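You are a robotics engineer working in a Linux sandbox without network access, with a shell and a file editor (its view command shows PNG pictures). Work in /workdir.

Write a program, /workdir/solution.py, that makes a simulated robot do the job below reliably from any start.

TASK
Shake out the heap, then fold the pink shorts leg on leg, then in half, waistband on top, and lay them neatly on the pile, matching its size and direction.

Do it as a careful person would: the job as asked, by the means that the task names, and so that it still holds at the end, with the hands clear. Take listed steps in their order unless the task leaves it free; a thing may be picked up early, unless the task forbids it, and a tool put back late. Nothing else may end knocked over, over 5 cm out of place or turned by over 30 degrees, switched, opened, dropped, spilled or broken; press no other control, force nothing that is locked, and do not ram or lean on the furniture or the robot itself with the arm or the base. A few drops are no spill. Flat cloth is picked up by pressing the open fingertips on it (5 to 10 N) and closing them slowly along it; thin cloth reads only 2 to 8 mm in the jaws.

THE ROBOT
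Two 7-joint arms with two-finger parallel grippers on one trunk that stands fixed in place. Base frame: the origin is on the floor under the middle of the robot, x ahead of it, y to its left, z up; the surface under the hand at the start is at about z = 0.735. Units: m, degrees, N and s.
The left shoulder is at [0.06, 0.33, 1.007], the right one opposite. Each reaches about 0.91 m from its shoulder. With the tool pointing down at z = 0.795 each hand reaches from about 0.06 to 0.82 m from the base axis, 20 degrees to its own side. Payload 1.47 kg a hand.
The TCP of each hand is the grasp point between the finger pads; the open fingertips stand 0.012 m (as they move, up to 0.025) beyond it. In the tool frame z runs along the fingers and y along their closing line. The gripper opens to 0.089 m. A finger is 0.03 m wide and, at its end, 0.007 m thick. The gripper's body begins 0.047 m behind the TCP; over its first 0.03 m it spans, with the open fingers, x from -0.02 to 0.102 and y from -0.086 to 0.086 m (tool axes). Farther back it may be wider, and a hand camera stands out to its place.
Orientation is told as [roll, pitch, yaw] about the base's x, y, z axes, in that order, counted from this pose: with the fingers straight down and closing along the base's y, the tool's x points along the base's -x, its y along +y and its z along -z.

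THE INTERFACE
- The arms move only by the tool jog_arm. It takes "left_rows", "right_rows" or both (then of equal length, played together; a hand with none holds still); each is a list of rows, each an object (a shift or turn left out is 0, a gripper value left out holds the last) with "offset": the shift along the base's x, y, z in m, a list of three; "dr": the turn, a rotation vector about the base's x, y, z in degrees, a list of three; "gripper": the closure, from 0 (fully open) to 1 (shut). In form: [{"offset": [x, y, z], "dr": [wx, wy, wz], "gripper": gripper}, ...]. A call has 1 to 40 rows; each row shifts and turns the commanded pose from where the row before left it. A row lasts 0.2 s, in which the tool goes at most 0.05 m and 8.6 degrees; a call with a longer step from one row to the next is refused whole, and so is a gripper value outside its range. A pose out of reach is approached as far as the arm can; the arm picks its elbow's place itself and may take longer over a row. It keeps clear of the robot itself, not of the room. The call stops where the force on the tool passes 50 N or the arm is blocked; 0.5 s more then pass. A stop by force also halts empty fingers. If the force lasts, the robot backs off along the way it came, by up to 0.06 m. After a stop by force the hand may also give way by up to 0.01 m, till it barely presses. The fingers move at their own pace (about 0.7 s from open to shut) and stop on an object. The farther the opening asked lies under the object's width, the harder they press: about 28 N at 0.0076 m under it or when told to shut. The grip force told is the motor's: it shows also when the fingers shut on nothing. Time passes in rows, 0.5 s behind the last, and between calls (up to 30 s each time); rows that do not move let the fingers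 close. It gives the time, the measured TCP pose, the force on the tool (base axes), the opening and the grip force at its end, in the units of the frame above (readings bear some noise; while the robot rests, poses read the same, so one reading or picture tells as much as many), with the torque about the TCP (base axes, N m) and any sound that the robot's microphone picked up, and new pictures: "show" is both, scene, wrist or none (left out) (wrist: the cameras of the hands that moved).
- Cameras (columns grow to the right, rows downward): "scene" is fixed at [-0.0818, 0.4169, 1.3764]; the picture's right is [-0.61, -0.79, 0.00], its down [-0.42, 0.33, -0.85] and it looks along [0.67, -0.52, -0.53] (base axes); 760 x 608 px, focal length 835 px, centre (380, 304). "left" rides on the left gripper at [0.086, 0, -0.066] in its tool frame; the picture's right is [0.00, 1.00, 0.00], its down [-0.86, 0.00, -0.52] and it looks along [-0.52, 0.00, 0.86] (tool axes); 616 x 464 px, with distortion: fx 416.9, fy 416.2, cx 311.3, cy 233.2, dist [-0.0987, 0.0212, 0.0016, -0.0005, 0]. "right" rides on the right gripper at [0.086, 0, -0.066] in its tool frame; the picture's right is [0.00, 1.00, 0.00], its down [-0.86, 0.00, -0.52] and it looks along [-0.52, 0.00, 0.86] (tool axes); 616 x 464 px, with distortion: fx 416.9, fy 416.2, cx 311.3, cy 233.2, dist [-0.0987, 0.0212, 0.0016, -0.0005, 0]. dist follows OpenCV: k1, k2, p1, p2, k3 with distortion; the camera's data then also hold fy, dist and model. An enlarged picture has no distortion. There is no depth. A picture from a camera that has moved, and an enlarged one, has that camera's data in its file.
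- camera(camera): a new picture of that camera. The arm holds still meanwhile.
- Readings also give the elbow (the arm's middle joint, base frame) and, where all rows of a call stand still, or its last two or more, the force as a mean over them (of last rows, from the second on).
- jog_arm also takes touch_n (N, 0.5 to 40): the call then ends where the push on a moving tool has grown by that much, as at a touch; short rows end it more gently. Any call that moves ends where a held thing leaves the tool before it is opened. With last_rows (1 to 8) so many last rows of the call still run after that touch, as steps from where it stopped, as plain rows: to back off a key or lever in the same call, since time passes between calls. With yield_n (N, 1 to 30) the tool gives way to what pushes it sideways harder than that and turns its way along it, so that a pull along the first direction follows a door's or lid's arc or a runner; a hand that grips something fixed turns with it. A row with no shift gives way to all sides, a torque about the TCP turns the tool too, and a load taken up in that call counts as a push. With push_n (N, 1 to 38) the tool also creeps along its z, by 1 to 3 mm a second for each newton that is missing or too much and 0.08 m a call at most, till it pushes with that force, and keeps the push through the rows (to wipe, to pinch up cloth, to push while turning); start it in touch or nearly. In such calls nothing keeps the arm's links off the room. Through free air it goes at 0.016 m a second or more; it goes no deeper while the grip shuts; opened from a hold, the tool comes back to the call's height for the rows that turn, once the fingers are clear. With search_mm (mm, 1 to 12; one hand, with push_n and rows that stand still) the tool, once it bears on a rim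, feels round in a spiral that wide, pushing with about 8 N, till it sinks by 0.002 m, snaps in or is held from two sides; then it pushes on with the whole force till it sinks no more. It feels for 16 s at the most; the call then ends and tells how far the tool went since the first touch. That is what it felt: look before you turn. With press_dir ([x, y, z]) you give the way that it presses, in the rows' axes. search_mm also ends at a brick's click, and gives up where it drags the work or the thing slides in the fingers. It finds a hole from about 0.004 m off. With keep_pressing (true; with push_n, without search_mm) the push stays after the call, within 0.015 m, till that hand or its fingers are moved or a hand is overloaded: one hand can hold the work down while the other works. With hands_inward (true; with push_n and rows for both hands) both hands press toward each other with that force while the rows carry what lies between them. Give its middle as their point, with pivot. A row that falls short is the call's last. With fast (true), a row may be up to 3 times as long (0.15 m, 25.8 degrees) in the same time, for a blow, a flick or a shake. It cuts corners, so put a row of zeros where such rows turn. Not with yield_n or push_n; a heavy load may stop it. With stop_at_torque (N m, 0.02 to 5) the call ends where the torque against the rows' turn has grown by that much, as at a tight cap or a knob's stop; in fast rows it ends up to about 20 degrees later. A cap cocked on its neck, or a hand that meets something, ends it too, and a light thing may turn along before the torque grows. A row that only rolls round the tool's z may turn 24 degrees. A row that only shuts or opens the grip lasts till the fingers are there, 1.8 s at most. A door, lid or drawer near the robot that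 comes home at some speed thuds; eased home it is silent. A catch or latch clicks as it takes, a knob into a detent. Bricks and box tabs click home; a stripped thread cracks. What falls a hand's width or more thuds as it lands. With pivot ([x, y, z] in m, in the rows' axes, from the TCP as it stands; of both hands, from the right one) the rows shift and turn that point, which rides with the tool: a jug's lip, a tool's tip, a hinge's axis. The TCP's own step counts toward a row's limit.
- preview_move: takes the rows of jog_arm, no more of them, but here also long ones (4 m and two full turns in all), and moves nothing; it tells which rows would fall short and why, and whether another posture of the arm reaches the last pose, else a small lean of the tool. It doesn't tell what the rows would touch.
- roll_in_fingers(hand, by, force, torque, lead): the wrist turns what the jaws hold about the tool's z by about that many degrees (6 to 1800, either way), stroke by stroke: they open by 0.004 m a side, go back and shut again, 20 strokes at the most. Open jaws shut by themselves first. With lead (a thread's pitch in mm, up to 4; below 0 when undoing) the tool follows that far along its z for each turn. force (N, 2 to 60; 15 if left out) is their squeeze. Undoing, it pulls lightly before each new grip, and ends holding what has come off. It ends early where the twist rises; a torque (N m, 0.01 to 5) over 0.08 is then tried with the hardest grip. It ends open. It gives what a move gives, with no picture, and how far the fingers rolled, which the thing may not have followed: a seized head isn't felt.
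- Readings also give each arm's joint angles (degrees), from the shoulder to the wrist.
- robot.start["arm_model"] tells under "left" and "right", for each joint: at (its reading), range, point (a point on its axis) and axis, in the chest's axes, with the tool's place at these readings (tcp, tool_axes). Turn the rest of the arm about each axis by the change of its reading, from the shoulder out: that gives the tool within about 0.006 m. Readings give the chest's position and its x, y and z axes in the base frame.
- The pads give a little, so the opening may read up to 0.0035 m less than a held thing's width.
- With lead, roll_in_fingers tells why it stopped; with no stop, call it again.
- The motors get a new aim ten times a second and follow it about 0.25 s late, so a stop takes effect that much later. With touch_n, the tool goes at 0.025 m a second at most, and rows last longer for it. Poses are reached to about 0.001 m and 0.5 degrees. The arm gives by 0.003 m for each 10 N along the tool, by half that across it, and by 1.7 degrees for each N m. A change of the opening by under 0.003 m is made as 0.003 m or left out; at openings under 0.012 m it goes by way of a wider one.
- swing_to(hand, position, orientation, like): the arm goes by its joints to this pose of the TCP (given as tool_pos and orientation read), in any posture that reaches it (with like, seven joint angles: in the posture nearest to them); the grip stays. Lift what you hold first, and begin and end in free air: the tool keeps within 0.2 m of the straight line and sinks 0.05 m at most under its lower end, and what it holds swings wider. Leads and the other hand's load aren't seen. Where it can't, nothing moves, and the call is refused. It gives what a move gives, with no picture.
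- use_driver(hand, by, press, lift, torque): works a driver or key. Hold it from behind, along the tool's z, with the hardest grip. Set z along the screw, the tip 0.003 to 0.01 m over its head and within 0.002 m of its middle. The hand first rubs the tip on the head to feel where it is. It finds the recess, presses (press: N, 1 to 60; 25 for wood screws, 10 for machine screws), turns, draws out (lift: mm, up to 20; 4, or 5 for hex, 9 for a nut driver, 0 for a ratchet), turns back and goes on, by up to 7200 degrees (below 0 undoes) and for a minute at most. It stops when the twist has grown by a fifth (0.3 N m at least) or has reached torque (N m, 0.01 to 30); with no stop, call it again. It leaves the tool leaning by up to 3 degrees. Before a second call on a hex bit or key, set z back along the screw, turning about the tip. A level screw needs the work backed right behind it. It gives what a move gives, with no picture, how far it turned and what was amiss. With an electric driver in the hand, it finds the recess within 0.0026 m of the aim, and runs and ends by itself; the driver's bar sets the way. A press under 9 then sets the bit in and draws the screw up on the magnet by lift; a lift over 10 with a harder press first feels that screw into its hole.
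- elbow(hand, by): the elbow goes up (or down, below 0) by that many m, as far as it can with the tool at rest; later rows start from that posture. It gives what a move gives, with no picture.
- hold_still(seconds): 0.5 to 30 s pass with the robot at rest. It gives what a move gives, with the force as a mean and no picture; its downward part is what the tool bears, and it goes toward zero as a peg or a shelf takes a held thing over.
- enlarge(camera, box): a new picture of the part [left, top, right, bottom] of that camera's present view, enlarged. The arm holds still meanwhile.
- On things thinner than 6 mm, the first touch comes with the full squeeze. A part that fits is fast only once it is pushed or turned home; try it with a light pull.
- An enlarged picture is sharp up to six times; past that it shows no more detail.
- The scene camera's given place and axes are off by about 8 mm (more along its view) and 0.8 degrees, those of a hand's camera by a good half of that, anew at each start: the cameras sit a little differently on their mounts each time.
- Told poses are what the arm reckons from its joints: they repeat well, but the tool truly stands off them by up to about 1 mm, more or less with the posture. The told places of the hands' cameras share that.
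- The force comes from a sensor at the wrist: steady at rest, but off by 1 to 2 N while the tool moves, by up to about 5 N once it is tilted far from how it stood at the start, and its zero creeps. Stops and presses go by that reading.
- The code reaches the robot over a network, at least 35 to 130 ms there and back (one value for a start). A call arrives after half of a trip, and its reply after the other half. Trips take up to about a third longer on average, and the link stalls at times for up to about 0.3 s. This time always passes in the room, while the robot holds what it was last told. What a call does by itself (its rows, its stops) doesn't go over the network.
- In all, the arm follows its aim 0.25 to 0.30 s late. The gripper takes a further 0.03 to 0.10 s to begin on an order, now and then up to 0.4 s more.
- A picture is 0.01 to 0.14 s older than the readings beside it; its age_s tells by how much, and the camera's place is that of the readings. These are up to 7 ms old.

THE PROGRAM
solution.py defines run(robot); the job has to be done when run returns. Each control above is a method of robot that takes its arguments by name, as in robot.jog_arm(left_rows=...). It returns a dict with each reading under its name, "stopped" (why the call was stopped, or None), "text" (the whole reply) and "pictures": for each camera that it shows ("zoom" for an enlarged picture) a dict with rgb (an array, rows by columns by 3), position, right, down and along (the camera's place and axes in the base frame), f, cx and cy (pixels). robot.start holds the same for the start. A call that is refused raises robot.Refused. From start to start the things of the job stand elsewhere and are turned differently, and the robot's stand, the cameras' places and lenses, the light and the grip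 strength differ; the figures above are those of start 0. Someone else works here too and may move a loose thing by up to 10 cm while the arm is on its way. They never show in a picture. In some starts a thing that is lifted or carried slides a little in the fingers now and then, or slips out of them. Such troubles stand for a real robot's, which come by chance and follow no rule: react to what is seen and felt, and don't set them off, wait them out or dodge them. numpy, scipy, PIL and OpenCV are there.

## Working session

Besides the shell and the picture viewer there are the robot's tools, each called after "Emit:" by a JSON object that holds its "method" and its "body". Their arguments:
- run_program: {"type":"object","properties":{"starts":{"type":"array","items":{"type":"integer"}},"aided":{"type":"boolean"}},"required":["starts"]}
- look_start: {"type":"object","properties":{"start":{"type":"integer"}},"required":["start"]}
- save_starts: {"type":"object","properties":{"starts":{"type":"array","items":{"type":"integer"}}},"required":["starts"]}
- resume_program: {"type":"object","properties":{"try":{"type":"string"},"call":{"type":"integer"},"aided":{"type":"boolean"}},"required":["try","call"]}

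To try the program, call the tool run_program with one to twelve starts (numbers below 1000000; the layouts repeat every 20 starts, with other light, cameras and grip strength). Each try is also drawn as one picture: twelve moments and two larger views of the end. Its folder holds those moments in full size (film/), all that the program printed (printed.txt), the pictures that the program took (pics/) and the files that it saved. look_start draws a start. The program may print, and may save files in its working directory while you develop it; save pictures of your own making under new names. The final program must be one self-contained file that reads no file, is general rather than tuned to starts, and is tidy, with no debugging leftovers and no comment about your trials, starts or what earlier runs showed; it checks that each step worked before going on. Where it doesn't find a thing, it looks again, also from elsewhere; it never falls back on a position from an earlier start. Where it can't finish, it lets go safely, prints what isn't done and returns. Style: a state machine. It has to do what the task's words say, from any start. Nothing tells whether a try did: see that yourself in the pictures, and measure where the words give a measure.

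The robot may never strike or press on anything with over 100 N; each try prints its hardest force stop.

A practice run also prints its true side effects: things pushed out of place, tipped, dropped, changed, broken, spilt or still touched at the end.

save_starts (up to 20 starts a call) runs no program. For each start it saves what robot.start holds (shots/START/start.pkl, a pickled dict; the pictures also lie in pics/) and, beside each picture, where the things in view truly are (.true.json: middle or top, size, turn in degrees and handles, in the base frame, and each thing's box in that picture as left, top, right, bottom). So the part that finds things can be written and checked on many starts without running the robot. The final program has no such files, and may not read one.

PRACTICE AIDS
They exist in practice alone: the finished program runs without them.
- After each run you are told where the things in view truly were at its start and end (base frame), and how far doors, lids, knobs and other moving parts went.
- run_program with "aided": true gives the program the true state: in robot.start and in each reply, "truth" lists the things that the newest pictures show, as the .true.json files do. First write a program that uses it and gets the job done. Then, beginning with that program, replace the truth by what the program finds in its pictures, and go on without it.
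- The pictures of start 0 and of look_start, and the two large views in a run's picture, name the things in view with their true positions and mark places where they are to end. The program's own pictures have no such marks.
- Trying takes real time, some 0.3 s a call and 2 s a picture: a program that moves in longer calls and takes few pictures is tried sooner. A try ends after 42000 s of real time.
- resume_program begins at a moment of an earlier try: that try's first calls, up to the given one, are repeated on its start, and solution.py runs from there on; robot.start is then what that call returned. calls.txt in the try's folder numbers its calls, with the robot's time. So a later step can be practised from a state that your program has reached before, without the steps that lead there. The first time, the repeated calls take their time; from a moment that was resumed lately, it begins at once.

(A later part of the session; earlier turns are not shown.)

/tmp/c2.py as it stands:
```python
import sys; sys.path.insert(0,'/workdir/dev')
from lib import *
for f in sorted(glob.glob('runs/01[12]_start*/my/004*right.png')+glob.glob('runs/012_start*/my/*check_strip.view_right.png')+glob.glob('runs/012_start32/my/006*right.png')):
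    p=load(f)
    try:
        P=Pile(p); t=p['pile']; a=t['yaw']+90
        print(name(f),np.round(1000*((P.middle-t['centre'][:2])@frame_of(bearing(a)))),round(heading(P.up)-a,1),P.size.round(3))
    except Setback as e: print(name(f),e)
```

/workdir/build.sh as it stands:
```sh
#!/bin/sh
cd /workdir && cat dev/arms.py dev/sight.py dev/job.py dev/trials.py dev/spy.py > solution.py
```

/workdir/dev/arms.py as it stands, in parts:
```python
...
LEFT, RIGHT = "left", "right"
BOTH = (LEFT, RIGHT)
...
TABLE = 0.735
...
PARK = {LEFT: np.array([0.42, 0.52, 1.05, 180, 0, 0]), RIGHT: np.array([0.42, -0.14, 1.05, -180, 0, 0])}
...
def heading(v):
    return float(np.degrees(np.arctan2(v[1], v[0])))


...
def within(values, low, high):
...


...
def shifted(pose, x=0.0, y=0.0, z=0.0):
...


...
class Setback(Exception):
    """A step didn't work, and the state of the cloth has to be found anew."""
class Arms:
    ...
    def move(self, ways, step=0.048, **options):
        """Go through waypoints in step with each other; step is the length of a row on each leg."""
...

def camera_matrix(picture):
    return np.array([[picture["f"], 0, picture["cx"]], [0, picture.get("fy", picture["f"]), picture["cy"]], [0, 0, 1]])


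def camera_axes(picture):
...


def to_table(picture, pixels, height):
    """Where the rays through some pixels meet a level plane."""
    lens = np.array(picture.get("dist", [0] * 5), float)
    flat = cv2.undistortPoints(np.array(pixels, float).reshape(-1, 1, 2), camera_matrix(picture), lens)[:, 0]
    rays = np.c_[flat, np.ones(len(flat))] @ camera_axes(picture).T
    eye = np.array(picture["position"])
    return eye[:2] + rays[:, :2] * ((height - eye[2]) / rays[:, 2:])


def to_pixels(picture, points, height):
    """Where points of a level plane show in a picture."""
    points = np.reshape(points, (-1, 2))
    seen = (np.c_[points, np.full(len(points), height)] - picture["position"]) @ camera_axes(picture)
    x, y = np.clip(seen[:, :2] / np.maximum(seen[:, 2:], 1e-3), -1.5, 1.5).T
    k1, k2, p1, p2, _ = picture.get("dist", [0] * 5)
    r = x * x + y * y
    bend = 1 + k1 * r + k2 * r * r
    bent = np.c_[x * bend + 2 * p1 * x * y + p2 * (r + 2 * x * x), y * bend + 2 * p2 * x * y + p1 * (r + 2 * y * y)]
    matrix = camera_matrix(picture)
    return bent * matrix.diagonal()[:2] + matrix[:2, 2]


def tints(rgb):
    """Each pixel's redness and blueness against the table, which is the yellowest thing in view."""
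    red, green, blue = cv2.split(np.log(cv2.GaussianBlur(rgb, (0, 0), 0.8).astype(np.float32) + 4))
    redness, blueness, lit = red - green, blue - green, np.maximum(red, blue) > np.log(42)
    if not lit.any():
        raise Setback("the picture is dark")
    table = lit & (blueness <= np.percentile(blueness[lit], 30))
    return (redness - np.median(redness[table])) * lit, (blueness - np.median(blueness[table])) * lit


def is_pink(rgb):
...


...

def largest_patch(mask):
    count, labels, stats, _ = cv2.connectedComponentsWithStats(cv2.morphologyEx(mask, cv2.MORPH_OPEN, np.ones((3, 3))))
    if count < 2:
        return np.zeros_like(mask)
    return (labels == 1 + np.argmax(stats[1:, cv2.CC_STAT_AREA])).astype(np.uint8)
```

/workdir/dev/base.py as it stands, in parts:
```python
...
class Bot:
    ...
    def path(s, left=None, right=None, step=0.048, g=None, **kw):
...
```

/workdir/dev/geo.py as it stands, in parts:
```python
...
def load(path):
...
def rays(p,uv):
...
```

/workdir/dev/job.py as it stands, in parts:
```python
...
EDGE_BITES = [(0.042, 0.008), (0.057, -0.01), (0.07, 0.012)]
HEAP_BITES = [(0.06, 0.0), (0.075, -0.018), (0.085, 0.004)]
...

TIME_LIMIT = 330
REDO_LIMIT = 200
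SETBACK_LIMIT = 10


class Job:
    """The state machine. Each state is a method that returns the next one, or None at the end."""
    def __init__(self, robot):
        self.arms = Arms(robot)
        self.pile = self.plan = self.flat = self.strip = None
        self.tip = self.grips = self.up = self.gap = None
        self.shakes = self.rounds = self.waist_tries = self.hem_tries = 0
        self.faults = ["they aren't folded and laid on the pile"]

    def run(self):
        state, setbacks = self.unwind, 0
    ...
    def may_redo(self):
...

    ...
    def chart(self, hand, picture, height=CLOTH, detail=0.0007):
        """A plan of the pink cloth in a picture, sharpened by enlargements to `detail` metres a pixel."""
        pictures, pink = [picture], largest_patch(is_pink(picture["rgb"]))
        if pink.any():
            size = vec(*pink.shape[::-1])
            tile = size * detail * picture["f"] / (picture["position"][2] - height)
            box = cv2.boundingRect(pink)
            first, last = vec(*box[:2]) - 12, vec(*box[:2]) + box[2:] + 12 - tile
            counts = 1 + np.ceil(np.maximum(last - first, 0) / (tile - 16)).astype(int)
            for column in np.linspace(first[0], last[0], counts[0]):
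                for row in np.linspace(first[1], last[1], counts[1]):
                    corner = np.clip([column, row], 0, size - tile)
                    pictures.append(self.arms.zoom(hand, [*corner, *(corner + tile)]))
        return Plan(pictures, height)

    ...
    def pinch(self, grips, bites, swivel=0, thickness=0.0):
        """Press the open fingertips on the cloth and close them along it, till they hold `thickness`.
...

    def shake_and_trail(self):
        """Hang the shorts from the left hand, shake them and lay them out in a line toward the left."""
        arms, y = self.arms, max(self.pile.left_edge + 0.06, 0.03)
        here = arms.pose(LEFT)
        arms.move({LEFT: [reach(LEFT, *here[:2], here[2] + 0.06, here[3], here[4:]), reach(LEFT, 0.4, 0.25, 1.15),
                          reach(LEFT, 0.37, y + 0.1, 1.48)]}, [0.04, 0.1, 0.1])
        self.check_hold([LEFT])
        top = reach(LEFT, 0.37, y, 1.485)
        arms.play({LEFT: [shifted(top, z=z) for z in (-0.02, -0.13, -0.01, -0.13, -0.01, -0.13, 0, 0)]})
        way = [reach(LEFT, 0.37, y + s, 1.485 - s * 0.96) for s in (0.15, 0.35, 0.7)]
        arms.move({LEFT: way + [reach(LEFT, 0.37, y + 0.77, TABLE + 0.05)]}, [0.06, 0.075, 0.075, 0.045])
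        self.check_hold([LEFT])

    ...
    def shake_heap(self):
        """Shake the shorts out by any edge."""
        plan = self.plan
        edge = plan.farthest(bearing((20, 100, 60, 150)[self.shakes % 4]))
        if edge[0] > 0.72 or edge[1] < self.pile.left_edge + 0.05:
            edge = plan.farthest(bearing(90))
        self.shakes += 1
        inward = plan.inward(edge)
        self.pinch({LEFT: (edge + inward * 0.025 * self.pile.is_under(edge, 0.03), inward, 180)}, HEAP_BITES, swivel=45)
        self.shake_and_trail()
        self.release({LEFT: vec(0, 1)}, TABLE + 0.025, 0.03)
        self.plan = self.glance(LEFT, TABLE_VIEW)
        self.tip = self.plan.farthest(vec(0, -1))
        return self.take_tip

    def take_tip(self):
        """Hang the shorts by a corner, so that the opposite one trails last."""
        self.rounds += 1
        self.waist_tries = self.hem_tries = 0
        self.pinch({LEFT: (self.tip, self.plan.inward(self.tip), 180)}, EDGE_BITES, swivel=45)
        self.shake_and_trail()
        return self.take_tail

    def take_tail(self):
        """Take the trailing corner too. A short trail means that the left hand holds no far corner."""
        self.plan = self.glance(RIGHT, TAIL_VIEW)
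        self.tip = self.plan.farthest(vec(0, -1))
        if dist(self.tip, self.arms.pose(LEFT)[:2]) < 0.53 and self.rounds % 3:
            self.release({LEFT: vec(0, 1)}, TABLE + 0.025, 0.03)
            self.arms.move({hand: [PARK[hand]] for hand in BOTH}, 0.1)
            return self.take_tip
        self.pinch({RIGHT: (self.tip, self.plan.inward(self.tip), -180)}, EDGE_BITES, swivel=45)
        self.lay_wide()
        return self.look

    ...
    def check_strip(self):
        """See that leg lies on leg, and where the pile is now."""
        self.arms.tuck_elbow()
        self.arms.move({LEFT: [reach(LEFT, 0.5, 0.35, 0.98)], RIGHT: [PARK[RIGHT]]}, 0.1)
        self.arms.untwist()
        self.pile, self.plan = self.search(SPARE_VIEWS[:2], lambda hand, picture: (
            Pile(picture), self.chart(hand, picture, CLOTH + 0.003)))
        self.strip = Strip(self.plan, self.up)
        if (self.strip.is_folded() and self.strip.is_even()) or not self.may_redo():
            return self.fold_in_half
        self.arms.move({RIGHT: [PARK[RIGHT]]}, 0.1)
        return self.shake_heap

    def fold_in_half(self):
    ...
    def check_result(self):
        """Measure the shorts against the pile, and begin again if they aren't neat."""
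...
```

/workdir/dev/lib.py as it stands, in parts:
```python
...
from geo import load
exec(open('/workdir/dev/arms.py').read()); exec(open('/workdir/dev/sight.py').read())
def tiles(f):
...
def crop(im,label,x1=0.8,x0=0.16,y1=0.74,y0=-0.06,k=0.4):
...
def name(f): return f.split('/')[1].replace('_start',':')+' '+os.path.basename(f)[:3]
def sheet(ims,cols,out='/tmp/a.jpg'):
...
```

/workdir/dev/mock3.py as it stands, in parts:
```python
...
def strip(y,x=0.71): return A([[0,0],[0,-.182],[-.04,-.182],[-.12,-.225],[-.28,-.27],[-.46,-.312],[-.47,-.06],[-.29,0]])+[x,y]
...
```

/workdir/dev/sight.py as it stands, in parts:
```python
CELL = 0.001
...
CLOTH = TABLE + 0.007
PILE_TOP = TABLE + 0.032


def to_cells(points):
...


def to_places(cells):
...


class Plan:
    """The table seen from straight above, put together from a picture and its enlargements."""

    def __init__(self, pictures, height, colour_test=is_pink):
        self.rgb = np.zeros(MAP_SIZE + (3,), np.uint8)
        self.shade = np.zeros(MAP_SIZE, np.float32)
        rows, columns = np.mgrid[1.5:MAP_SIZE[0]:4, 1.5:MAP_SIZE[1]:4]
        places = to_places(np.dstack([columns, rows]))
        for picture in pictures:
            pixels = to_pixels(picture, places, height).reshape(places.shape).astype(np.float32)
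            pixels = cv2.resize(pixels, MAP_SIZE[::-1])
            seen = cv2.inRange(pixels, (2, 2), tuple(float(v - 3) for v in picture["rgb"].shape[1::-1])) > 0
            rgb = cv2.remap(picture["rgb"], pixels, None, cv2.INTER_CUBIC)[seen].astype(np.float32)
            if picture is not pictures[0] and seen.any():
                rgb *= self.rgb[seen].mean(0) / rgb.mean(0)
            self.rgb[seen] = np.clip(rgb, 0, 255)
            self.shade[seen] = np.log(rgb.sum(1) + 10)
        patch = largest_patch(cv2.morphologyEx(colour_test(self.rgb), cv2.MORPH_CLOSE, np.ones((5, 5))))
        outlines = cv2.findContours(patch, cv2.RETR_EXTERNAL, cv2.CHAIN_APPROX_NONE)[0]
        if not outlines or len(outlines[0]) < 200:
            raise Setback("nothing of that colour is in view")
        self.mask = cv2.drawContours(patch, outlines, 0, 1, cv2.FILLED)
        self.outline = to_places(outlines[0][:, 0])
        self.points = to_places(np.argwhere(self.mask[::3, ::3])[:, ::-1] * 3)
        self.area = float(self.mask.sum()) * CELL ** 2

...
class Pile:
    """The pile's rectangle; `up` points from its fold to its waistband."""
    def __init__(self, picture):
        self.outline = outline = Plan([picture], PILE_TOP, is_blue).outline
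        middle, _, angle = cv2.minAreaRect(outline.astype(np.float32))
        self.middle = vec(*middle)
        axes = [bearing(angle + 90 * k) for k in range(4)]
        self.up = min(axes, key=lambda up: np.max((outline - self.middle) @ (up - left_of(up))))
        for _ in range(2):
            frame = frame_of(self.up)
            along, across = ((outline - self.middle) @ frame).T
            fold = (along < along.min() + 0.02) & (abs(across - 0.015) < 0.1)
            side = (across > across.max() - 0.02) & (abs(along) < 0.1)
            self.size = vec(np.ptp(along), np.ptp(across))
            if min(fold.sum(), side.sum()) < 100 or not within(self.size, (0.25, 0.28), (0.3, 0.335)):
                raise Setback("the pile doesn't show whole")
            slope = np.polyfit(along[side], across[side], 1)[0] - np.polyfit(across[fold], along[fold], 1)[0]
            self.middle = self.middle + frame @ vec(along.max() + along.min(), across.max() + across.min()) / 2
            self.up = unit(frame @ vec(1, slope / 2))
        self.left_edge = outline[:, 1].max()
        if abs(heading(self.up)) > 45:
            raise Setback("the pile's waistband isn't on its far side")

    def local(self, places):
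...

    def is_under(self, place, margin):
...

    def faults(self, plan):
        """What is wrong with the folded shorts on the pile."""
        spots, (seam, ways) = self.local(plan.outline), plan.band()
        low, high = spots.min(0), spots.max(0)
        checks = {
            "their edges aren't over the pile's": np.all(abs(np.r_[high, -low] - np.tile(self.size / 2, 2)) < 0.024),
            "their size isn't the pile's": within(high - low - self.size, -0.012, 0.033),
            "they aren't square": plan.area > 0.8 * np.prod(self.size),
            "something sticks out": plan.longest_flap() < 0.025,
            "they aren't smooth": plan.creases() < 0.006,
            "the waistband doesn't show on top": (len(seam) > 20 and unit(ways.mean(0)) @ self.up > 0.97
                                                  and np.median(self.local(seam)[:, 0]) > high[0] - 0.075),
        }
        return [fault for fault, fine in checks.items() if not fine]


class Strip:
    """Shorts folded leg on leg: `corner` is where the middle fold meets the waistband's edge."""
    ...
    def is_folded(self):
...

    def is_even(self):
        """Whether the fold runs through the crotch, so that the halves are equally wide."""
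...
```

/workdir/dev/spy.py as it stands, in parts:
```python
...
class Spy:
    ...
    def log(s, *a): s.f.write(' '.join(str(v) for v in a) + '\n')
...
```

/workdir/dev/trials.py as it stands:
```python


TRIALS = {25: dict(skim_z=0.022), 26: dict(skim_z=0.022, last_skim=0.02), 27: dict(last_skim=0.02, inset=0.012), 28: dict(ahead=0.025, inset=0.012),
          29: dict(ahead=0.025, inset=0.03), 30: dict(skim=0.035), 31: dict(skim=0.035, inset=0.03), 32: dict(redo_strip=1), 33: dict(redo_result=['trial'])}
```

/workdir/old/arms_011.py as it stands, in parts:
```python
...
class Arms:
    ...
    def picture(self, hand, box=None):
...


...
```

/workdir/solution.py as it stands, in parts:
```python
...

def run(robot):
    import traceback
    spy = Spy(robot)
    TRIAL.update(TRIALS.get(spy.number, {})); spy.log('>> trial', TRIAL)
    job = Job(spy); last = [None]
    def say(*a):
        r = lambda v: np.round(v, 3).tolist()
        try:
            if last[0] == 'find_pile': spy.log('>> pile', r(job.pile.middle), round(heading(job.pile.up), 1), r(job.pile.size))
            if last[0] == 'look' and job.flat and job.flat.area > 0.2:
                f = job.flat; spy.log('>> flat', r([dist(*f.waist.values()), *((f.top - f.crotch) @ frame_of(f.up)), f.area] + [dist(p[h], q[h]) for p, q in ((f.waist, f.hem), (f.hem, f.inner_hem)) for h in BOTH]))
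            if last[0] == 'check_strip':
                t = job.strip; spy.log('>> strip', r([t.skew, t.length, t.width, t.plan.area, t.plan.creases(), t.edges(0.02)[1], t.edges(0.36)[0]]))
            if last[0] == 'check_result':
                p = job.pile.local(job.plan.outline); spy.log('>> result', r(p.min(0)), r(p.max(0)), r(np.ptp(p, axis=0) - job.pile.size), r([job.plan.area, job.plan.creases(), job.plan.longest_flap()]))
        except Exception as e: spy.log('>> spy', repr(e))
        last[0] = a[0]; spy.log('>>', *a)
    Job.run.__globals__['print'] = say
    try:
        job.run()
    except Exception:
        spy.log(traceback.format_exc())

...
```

View /tmp/a.jpg

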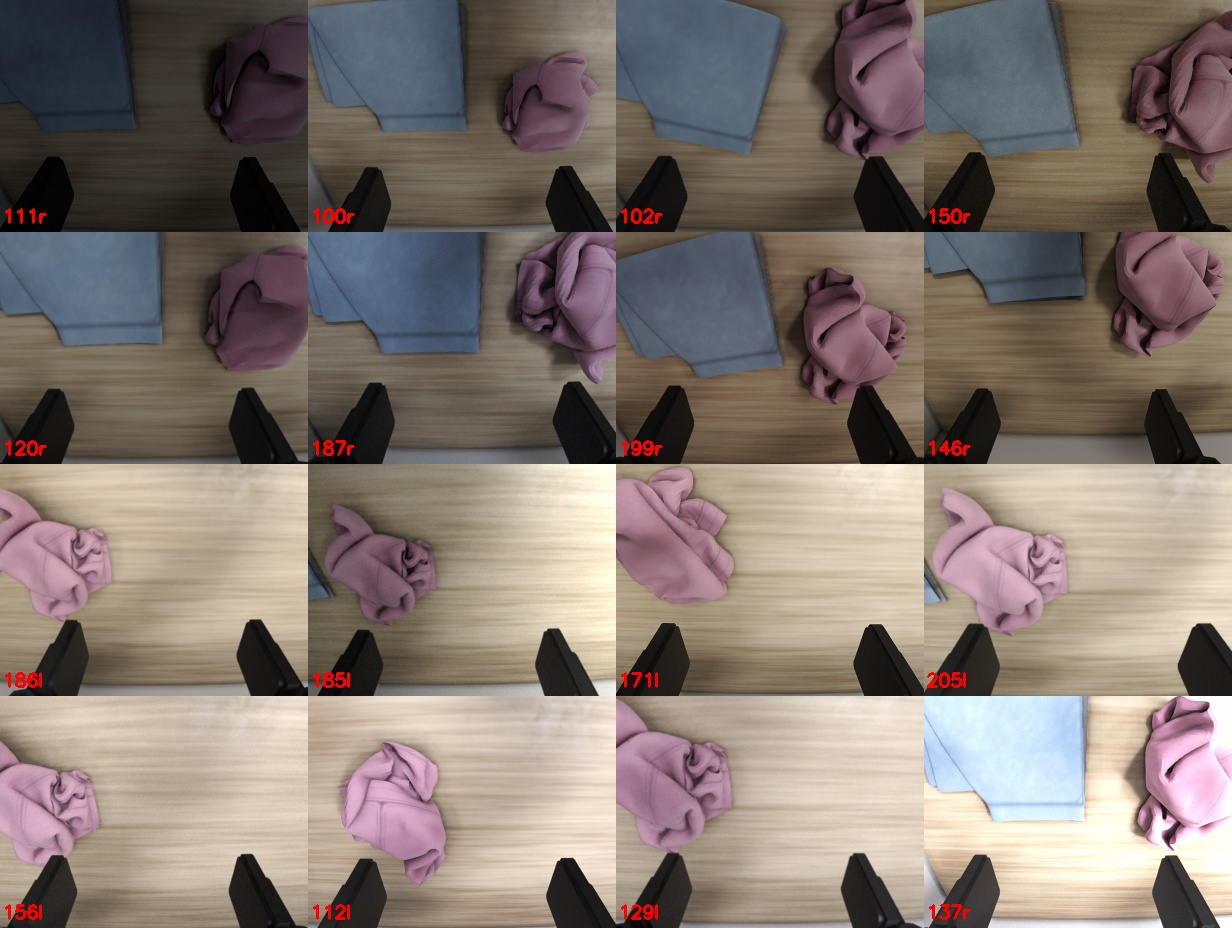

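```bash
cd /workdir; python3 - <<'E'
s=open('dev/arms.py').read()
i,j=s.index('def tints'),s.index('def largest_patch')
s=s[:i]+'''def colour_masks(rgb):
    """Where a picture is pink and where it is blue.

    Hues count against the table, the yellowest thing in view, except where glare bleaches it."""
    red, green, blue = cv2.split(np.log(cv2.GaussianBlur(rgb, (0, 0), 0.8).astype(np.float32) + 4))
    redness, blueness, light = red - green, blue - green, np.maximum(red, blue)
    lit, glare = light > np.percentile(light, 90) - 1.45, light > np.log(254)
    table = lit & (blueness <= np.percentile(blueness[lit], 30))
    redder, bluer = redness - np.median(redness[table]), blueness - np.median(blueness[table])
    pink = np.where(glare, np.minimum(redness, blueness) > 0.025, (bluer + 0.6 * redder > 0.22) & (redder > -0.01))
    blue = np.where(glare, redness < -0.06, (redder < -0.15) & (bluer > 0.2))
    return {"pink": (pink & lit).astype(np.uint8), "blue": (blue & lit).astype(np.uint8)}


'''+s[j:]
open('dev/arms.py','w').write(s)
s=open('dev/sight.py').read()
s=s.replace('colour_test=is_pink','colour="pink"').replace('colour_test(self.rgb)','colour_masks(self.rgb)[colour]').replace('PILE_TOP, is_blue)','PILE_TOP, "blue")').replace('raise Setback("nothing of that colour is in view")','raise Setback(f"no {colour} cloth is in view")')
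open('dev/sight.py','w').write(s)
s=open('dev/job.py').read()
s=s.replace('is_pink(picture["rgb"])','colour_masks(picture["rgb"])["pink"]')
open('dev/job.py','w').write(s)
E
cat > /tmp/c7.py <<'E'
import sys; sys.path.insert(0,'/workdir/dev')
from lib import *
ims=[]
def show(p,label):
    A=Plan([p],0.75); im=A.rgb.copy(); cv2.polylines(im,[to_cells(A.outline).astype(np.int32)],True,(0,255,0),2)
    try: P=Pile(p); cv2.polylines(im,[to_cells(Plan([p],0.75,'blue').outline).astype(np.int32)],True,(255,0,0),2); label+=' %s %.1f'%(P.size.round(3),heading(P.up))
    except Setback as e: label+=str(e)
    ims.append(crop(im,label,x1=0.78,x0=0.16,y1=0.6,y0=-0.52,k=0.42))
for f in ['runs/015_start111/my/004_view_right.png','runs/015_start137/my/007_view_right.png']: show(load(f),name(f))
for f in glob.glob('runs/012_start3[45]/my/*check_strip.view_right.png')+glob.glob('runs/012_start2[58]/my/*check_strip.view_right.png')[:1]+glob.glob('runs/012_start35/my/*take_tail.view_right.png')+glob.glob('runs/012_start35/my/069*left.png'):
    for g in (0.35,1.7 if 'start35' not in f else 1.3):
        p=load(f); p['rgb']=np.clip(p['rgb']*g,0,255).astype(np.uint8); show(p,name(f)+f' x{g}')
sheet(ims,4)
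E
python3 /tmp/c7.py; python3 /tmp/c2.py | awk '{print $NF, $(NF-1), $(NF-2)}' | tr '\n' ' '
```

```text
0.308] [0.276 -0.7 0.302] [0.271 -0.4 0.302] [0.272 0.4 0.301] [0.271 -0.3 0.303] [0.271 0.3 ] 0.3 [0.269 0.304] [0.273 -0.6 0.308] [0.274 0.1 0.305] [0.273 0.5 0.303] [0.272 0.6 0.301] [0.27 0.2 0.299] [0.27 0.4 0.305] [0.273 -0.7 0.305] [0.273 -0.6 0.304] [0.272 0.5 0.304] [0.272 0.5 0.303] [0.272 0.2 0.303] [0.273 0.1 0.303] [0.273 0.2 0.307] [0.273 -0.3 0.306] [0.272 -0.5 0.307] [0.275 0.1 0.307] [0.275 0.1 0.302] [0.272 -0.2 0.306] [0.274 0.3 0.304] [0.273 0.2 0.306] [0.275 -0.0 0.301] [0.271 0.2 0.301] [0.269 -0.2 ] 0.3 [0.27 ] 0.3 [0.268 ] 0.3 [0.268 0.302] [0.27 0.2 0.302] [0.27 0.1 
```

View /tmp/a.jpg

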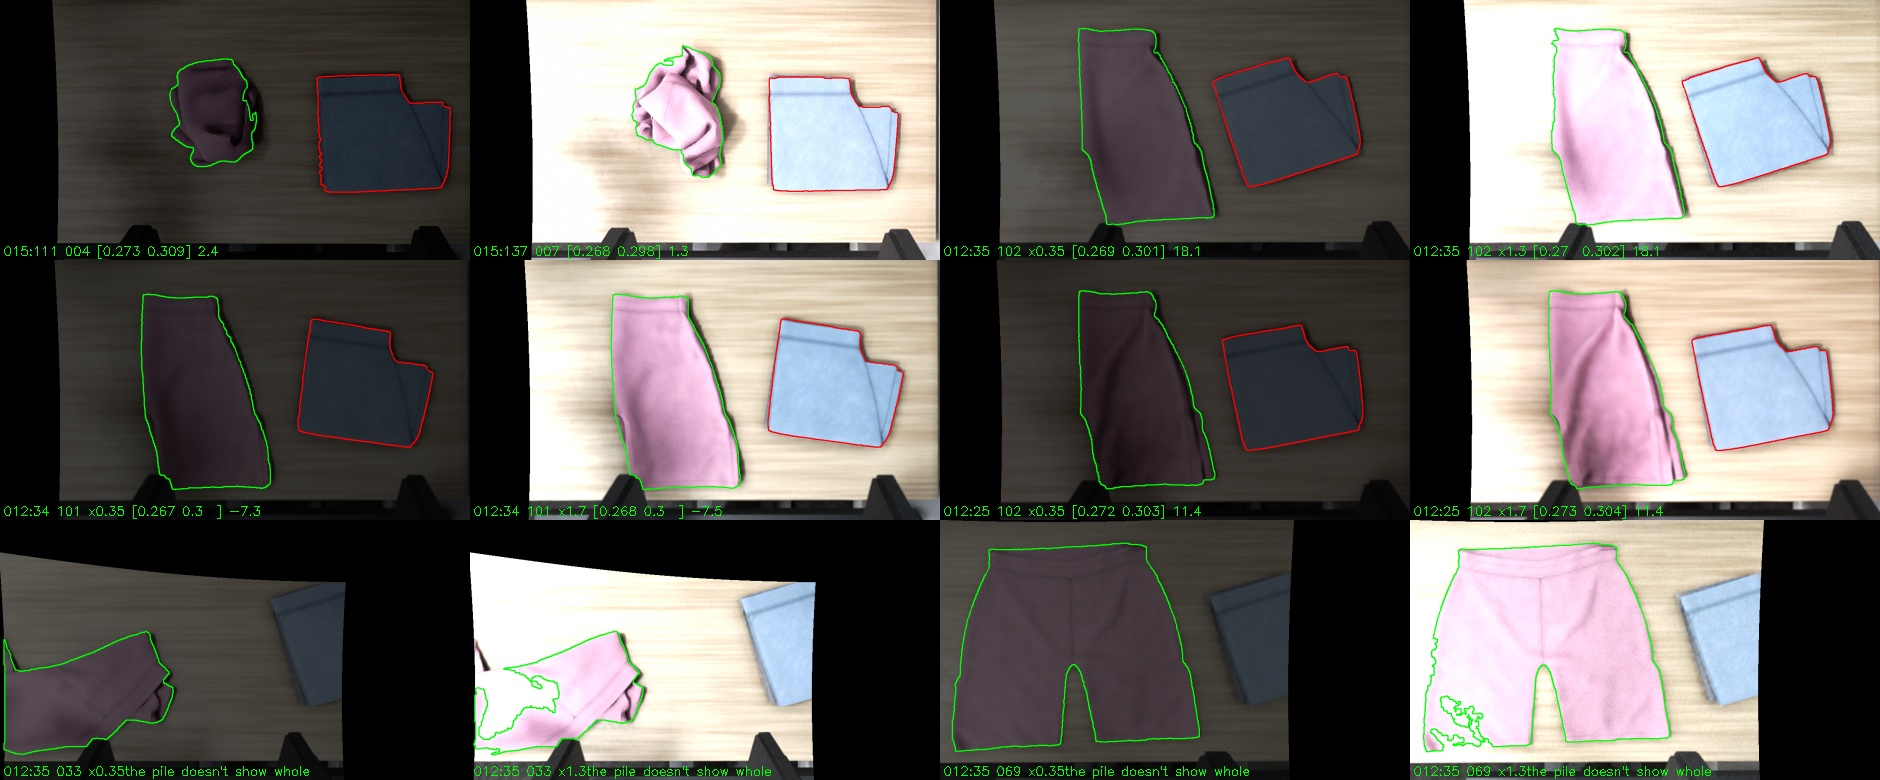

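```bash
cd /workdir; python3 - <<'E'
def sub(f,pairs):
    s=open(f).read()
    for a,b in pairs:
        assert s.count(a)==1,(f,a,s.count(a)); s=s.replace(a,b)
    open(f,'w').write(s)
s=open('dev/arms.py').read()
i,j=s.index('def to_table'),s.index('def to_pixels')
s=s[:i]+s[j:]
i,j=s.index('def camera_matrix'),s.index('def to_pixels')
s=s[:i]+s[j:]
s='''"""Shake out the heaped pink shorts, fold them leg on leg and in half, and lay them on the pile.

The job is a state machine (class Job):

  find_pile, look       see the pile and the shorts with the hand cameras
  shake_heap            hang the heap from one hand, shake it and trail it across the table
  take_tip, take_tail   take the corners that trail last, shake the shorts and lay them out wide
  take_hems             the same by both hems, if the waistband doesn't lie bare yet
  take_waist            shake them by both ends of the waistband and lay them flat
  spread_legs           smooth the legs to the pile's width
  hand_over, fold_legs  lay the left leg on the right one
  check_strip           see that leg lies on leg
  fold_in_half          lift them at the fold and lay them on the pile, waistband on top
  check_result          measure them against the pile

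A step that fails raises Setback: the hands let go, and `look` chooses the way on.
"""
'''+s
open('dev/arms.py','w').write(s)
sub('dev/arms.py',[
('''    seen = (np.c_[points, np.full(len(points), height)] - picture["position"]) @ camera_axes(picture)
''','''    axes = np.column_stack([picture["right"], picture["down"], picture["along"]])
    seen = (np.c_[points, np.full(len(points), height)] - picture["position"]) @ axes
'''),
('''    matrix = camera_matrix(picture)
    return bent * matrix.diagonal()[:2] + matrix[:2, 2]
''','''    return bent * (picture["f"], picture.get("fy", picture["f"])) + (picture["cx"], picture["cy"])
'''),
])
sub('dev/sight.py',[
('''        patch = largest_patch(cv2.morphologyEx(colour_masks(self.rgb)[colour], cv2.MORPH_CLOSE, np.ones((5, 5))))
''','''        self.colours = colour_masks(self.rgb)
        patch = largest_patch(cv2.morphologyEx(self.colours[colour], cv2.MORPH_CLOSE, np.ones((5, 5))))
'''),
('''            "their edges aren't over the pile's": np.all(abs(np.r_[high, -low] - np.tile(self.size / 2, 2)) < 0.024),
            "their size isn't the pile's": within(high - low - self.size, -0.012, 0.033),
            "they aren't square": plan.area > 0.8 * np.prod(self.size),
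''','''            "their edges aren't over the pile's": within(np.array([high, -low]) - self.size / 2, -0.018, 0.018),
            "the pile shows beside them": np.sum(bare[:, 0] > TABLE_EDGE + 0.01) * CELL ** 2 < 0.012,
            "their size isn't the pile's": within(high - low - self.size, -0.014, 0.025),
            "they aren't square": plan.area > 0.79 * np.prod(self.size),
'''),
('''        low, high = spots.min(0), spots.max(0)
''','''        low, high = spots.min(0), spots.max(0)
        bare = to_places(np.argwhere(plan.colours["blue"])[:, ::-1])
'''),
('PILE_TOP = TABLE + 0.032\n','PILE_TOP = TABLE + 0.032\nTABLE_EDGE = 0.19\n'),
('''        self.outline = outline = Plan([picture], PILE_TOP, "blue").outline''','''        outline = Plan([picture], PILE_TOP, "blue").outline'''),
])
sub('dev/job.py',[
('TIME_LIMIT = 330\nREDO_LIMIT = 200\nSETBACK_LIMIT = 10\n','TIME_LIMIT = 900\nREDO_LIMIT = 520\nSETBACK_LIMIT = 12\n'),
('''    def shake_and_trail(self):
        """Hang the shorts from the left hand, shake them and lay them out in a line toward the left."""
        arms, y = self.arms, max(self.pile.left_edge + 0.06, 0.03)
''','''    def shake_and_trail(self, edge, bites):
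        """Hang the shorts by an edge from the left hand, shake them and lay them out in a line toward the left."""
        arms, y, inward = self.arms, max(self.pile.left_edge + 0.06, 0.03), self.plan.inward(edge)
        arms.move({RIGHT: [shifted(PARK[RIGHT], y=np.clip(edge[1] - 0.08, -0.2, 0))]}, 0.1)
        self.pinch({LEFT: (edge + inward * 0.025 * self.pile.is_under(edge, 0.03), inward, 180)}, bites, swivel=45)
'''),
('''        inward = plan.inward(edge)
        self.pinch({LEFT: (edge + inward * 0.025 * self.pile.is_under(edge, 0.03), inward, 180)}, HEAP_BITES, swivel=45)
        self.shake_and_trail()
''','''        self.shake_and_trail(edge, HEAP_BITES)
'''),
('''        self.pinch({LEFT: (self.tip, self.plan.inward(self.tip), 180)}, EDGE_BITES, swivel=45)
        self.shake_and_trail()
''','''        self.shake_and_trail(self.tip, EDGE_BITES)
'''),
('''            self.arms.move({hand: [PARK[hand]] for hand in BOTH}, 0.1)
            return self.take_tip''','''            self.arms.move({LEFT: [PARK[LEFT]]}, 0.1)
            return self.take_tip'''),
('''        if (self.strip.is_folded() and self.strip.is_even()) or not self.may_redo():
            return self.fold_in_half
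        self.arms.move({RIGHT: [PARK[RIGHT]]}, 0.1)
        return self.shake_heap
''','''        if (self.strip.is_folded() and self.strip.is_even()) or not self.may_redo():
            return self.fold_in_half
        print("Beginning again: leg doesn't lie neatly on leg")
        return self.shake_heap
'''),
('''        self.faults = ["they aren't folded and laid on the pile"]
        self.arms.move({RIGHT: [shifted(PARK[RIGHT], y=-0.2, z=0.05)]}, 0.1)
''','''        self.faults = UNDONE
'''),
('''        self.faults = ["they aren't folded and laid on the pile"]
''','''        self.faults = UNDONE
'''),
('SETBACK_LIMIT = 12\n','SETBACK_LIMIT = 12\nUNDONE = ["they aren\'t folded and laid on the pile"]\n'),
])
open('dev/job.py','a').write('''

def run(robot):
    Job(robot).run()
''')
open('dev/trials.py','w').write('''

TIME_LIMIT = 265
TRIAL = {}
TRIALS = {36: dict(redo_strip=1), 37: dict(redo_result=['trial']), 38: dict(redo_result=['trial'])}
_even, _faults = Strip.is_even, Pile.faults
Strip.is_even = lambda s: _even(s) and not TRIAL.pop('redo_strip', 0)
Pile.faults = lambda s, p: _faults(s, p) + TRIAL.pop('redo_result', [])
''')
open('final.sh','w').write('#!/bin/sh\ncat dev/arms.py dev/sight.py dev/job.py > solution.py\n')
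E
chmod +x final.sh; ./build.sh; python3 dev/mock3.py 6 21 2>&1 | grep -v "^--"; cat > /tmp/c8.py <<'E'
import sys; sys.path.insert(0,'/workdir/dev')
from lib import *
for f in sorted(glob.glob('runs/012_start*/my/*check_result.view_right.png')):
    P=Pile(load(sorted(glob.glob(os.path.dirname(f)+'/*check_strip.view_right.png'))[-1])); A=Plan(tiles(f),PILE_TOP+0.014)
    bare=to_places(np.argwhere(A.colours["blue"])[:, ::-1]); s=P.local(A.outline)
    print(name(f),np.sum(bare[:,0]>0.2)*1e-6,(np.array([s.max(0),-s.min(0)])-P.size/2).round(3).ravel(),P.faults(A))
E
python3 /tmp/c8.py
```

```text
===== 6
[ 0.4095754 -0.2312997] -0.06999999999999995
79 spread_legs arms 0.364 q4 166 143 [0.25 0.54 0.77] [0.25 0.02 0.77]
84 turn_over arms 0.35 q4 165 136 [0.31 0.3  0.77] [ 0.36 -0.05  0.9 ]
85 release arms 0.35 q4 165 136 [0.31 0.3  0.77] [ 0.36 -0.05  0.9 ]
88 move arms 0.138 q4 82 63 [0.69 0.45 0.77] [0.31 0.31 0.77]
89 fold_legs arms 0.131 q4 83 55 [0.69 0.43 0.77] [0.31 0.32 0.77]
swing right [ 39. -14. -10. 118.  -2.  76.  30.]
Beginning again: the waistband doesn't show on top
111 move arms 0.199 q4 89 126 [ 0.49 -0.11  0.8 ] [ 0.42 -0.29  1.05]
112 shake_and_trail arms 0.199 q4 89 126 [ 0.49 -0.11  0.8 ] [ 0.42 -0.29  1.05]
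===== 21
[ 0.45490869 -0.20560371] -0.029000000000000026
swing right [ 39. -14. -10. 118.  -2.  76.  30.]
swing right [ 41. -14. -11. 118.  -3.  76.  30.]
103 turn_over arms 0.391 q4 165 136 [0.31 0.34 0.77] [ 0.36 -0.05  0.9 ]
104 release arms 0.391 q4 165 136 [0.31 0.34 0.77] [ 0.36 -0.05  0.9 ]
107 move arms 0.106 q4 78 59 [0.69 0.49 0.77] [0.32 0.35 0.77]
108 fold_legs arms 0.102 q4 80 50 [0.69 0.47 0.77] [0.31 0.37 0.77]
119 move arms 0.2 q4 87 129 [ 0.58 -0.07  1.05] [ 0.63 -0.27  1.05]
Beginning again: the waistband doesn't show on top
012:24 122 0.005823 [ 0.008  0.005 -0.014 -0.006] []
012:25 122 0.0038729999999999997 [ 0.006  0.018 -0.008 -0.005] ["their edges aren't over the pile's"]
012:27 213 0.004855 [ 0.019  0.002 -0.009  0.002] ["their edges aren't over the pile's"]
012:30 258 0.00463 [ 0.005 -0.008 -0.008  0.005] []
012:34 121 0.003492 [ 0.014  0.005 -0.008 -0.005] []
012:35 122 0.001615 [ 0.008  0.001 -0.002  0.002] []
```

```bash
cd /workdir; ls; cat build.sh final.sh; wc -l dev/*.py src/*.py 2>/dev/null
```

```text
__pycache__
build.sh
dev
final.sh
old
pics
runs
shots
solution.py
start0
#!/bin/sh
cd /workdir && cat dev/arms.py dev/sight.py dev/job.py dev/trials.py dev/spy.py > solution.py
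#!/bin/sh
cat dev/arms.py dev/sight.py dev/job.py > solution.py
   271 dev/arms.py
   148 dev/base.py
    19 dev/brief.py
    13 dev/e1.py
     8 dev/e2.py
    69 dev/e3.py
    79 dev/e4.py
    40 dev/e5.py
   242 dev/e6.py
    14 dev/geo.py
   430 dev/job.py
    11 dev/kin.py
    22 dev/lib.py
    62 dev/mock.py
    27 dev/mock2.py
    44 dev/mock3.py
    16 dev/montage.py
    24 dev/ortho.py
    15 dev/pinches.py
   254 dev/sight.py
    78 dev/spy.py
    12 dev/story.py
    13 dev/t_b2.py
    11 dev/t_f.py
    10 dev/t_h.py
    16 dev/t_r.py
     5 dev/t_v.py
     8 dev/trials.py
    21 dev/views.py
  1982 total
```

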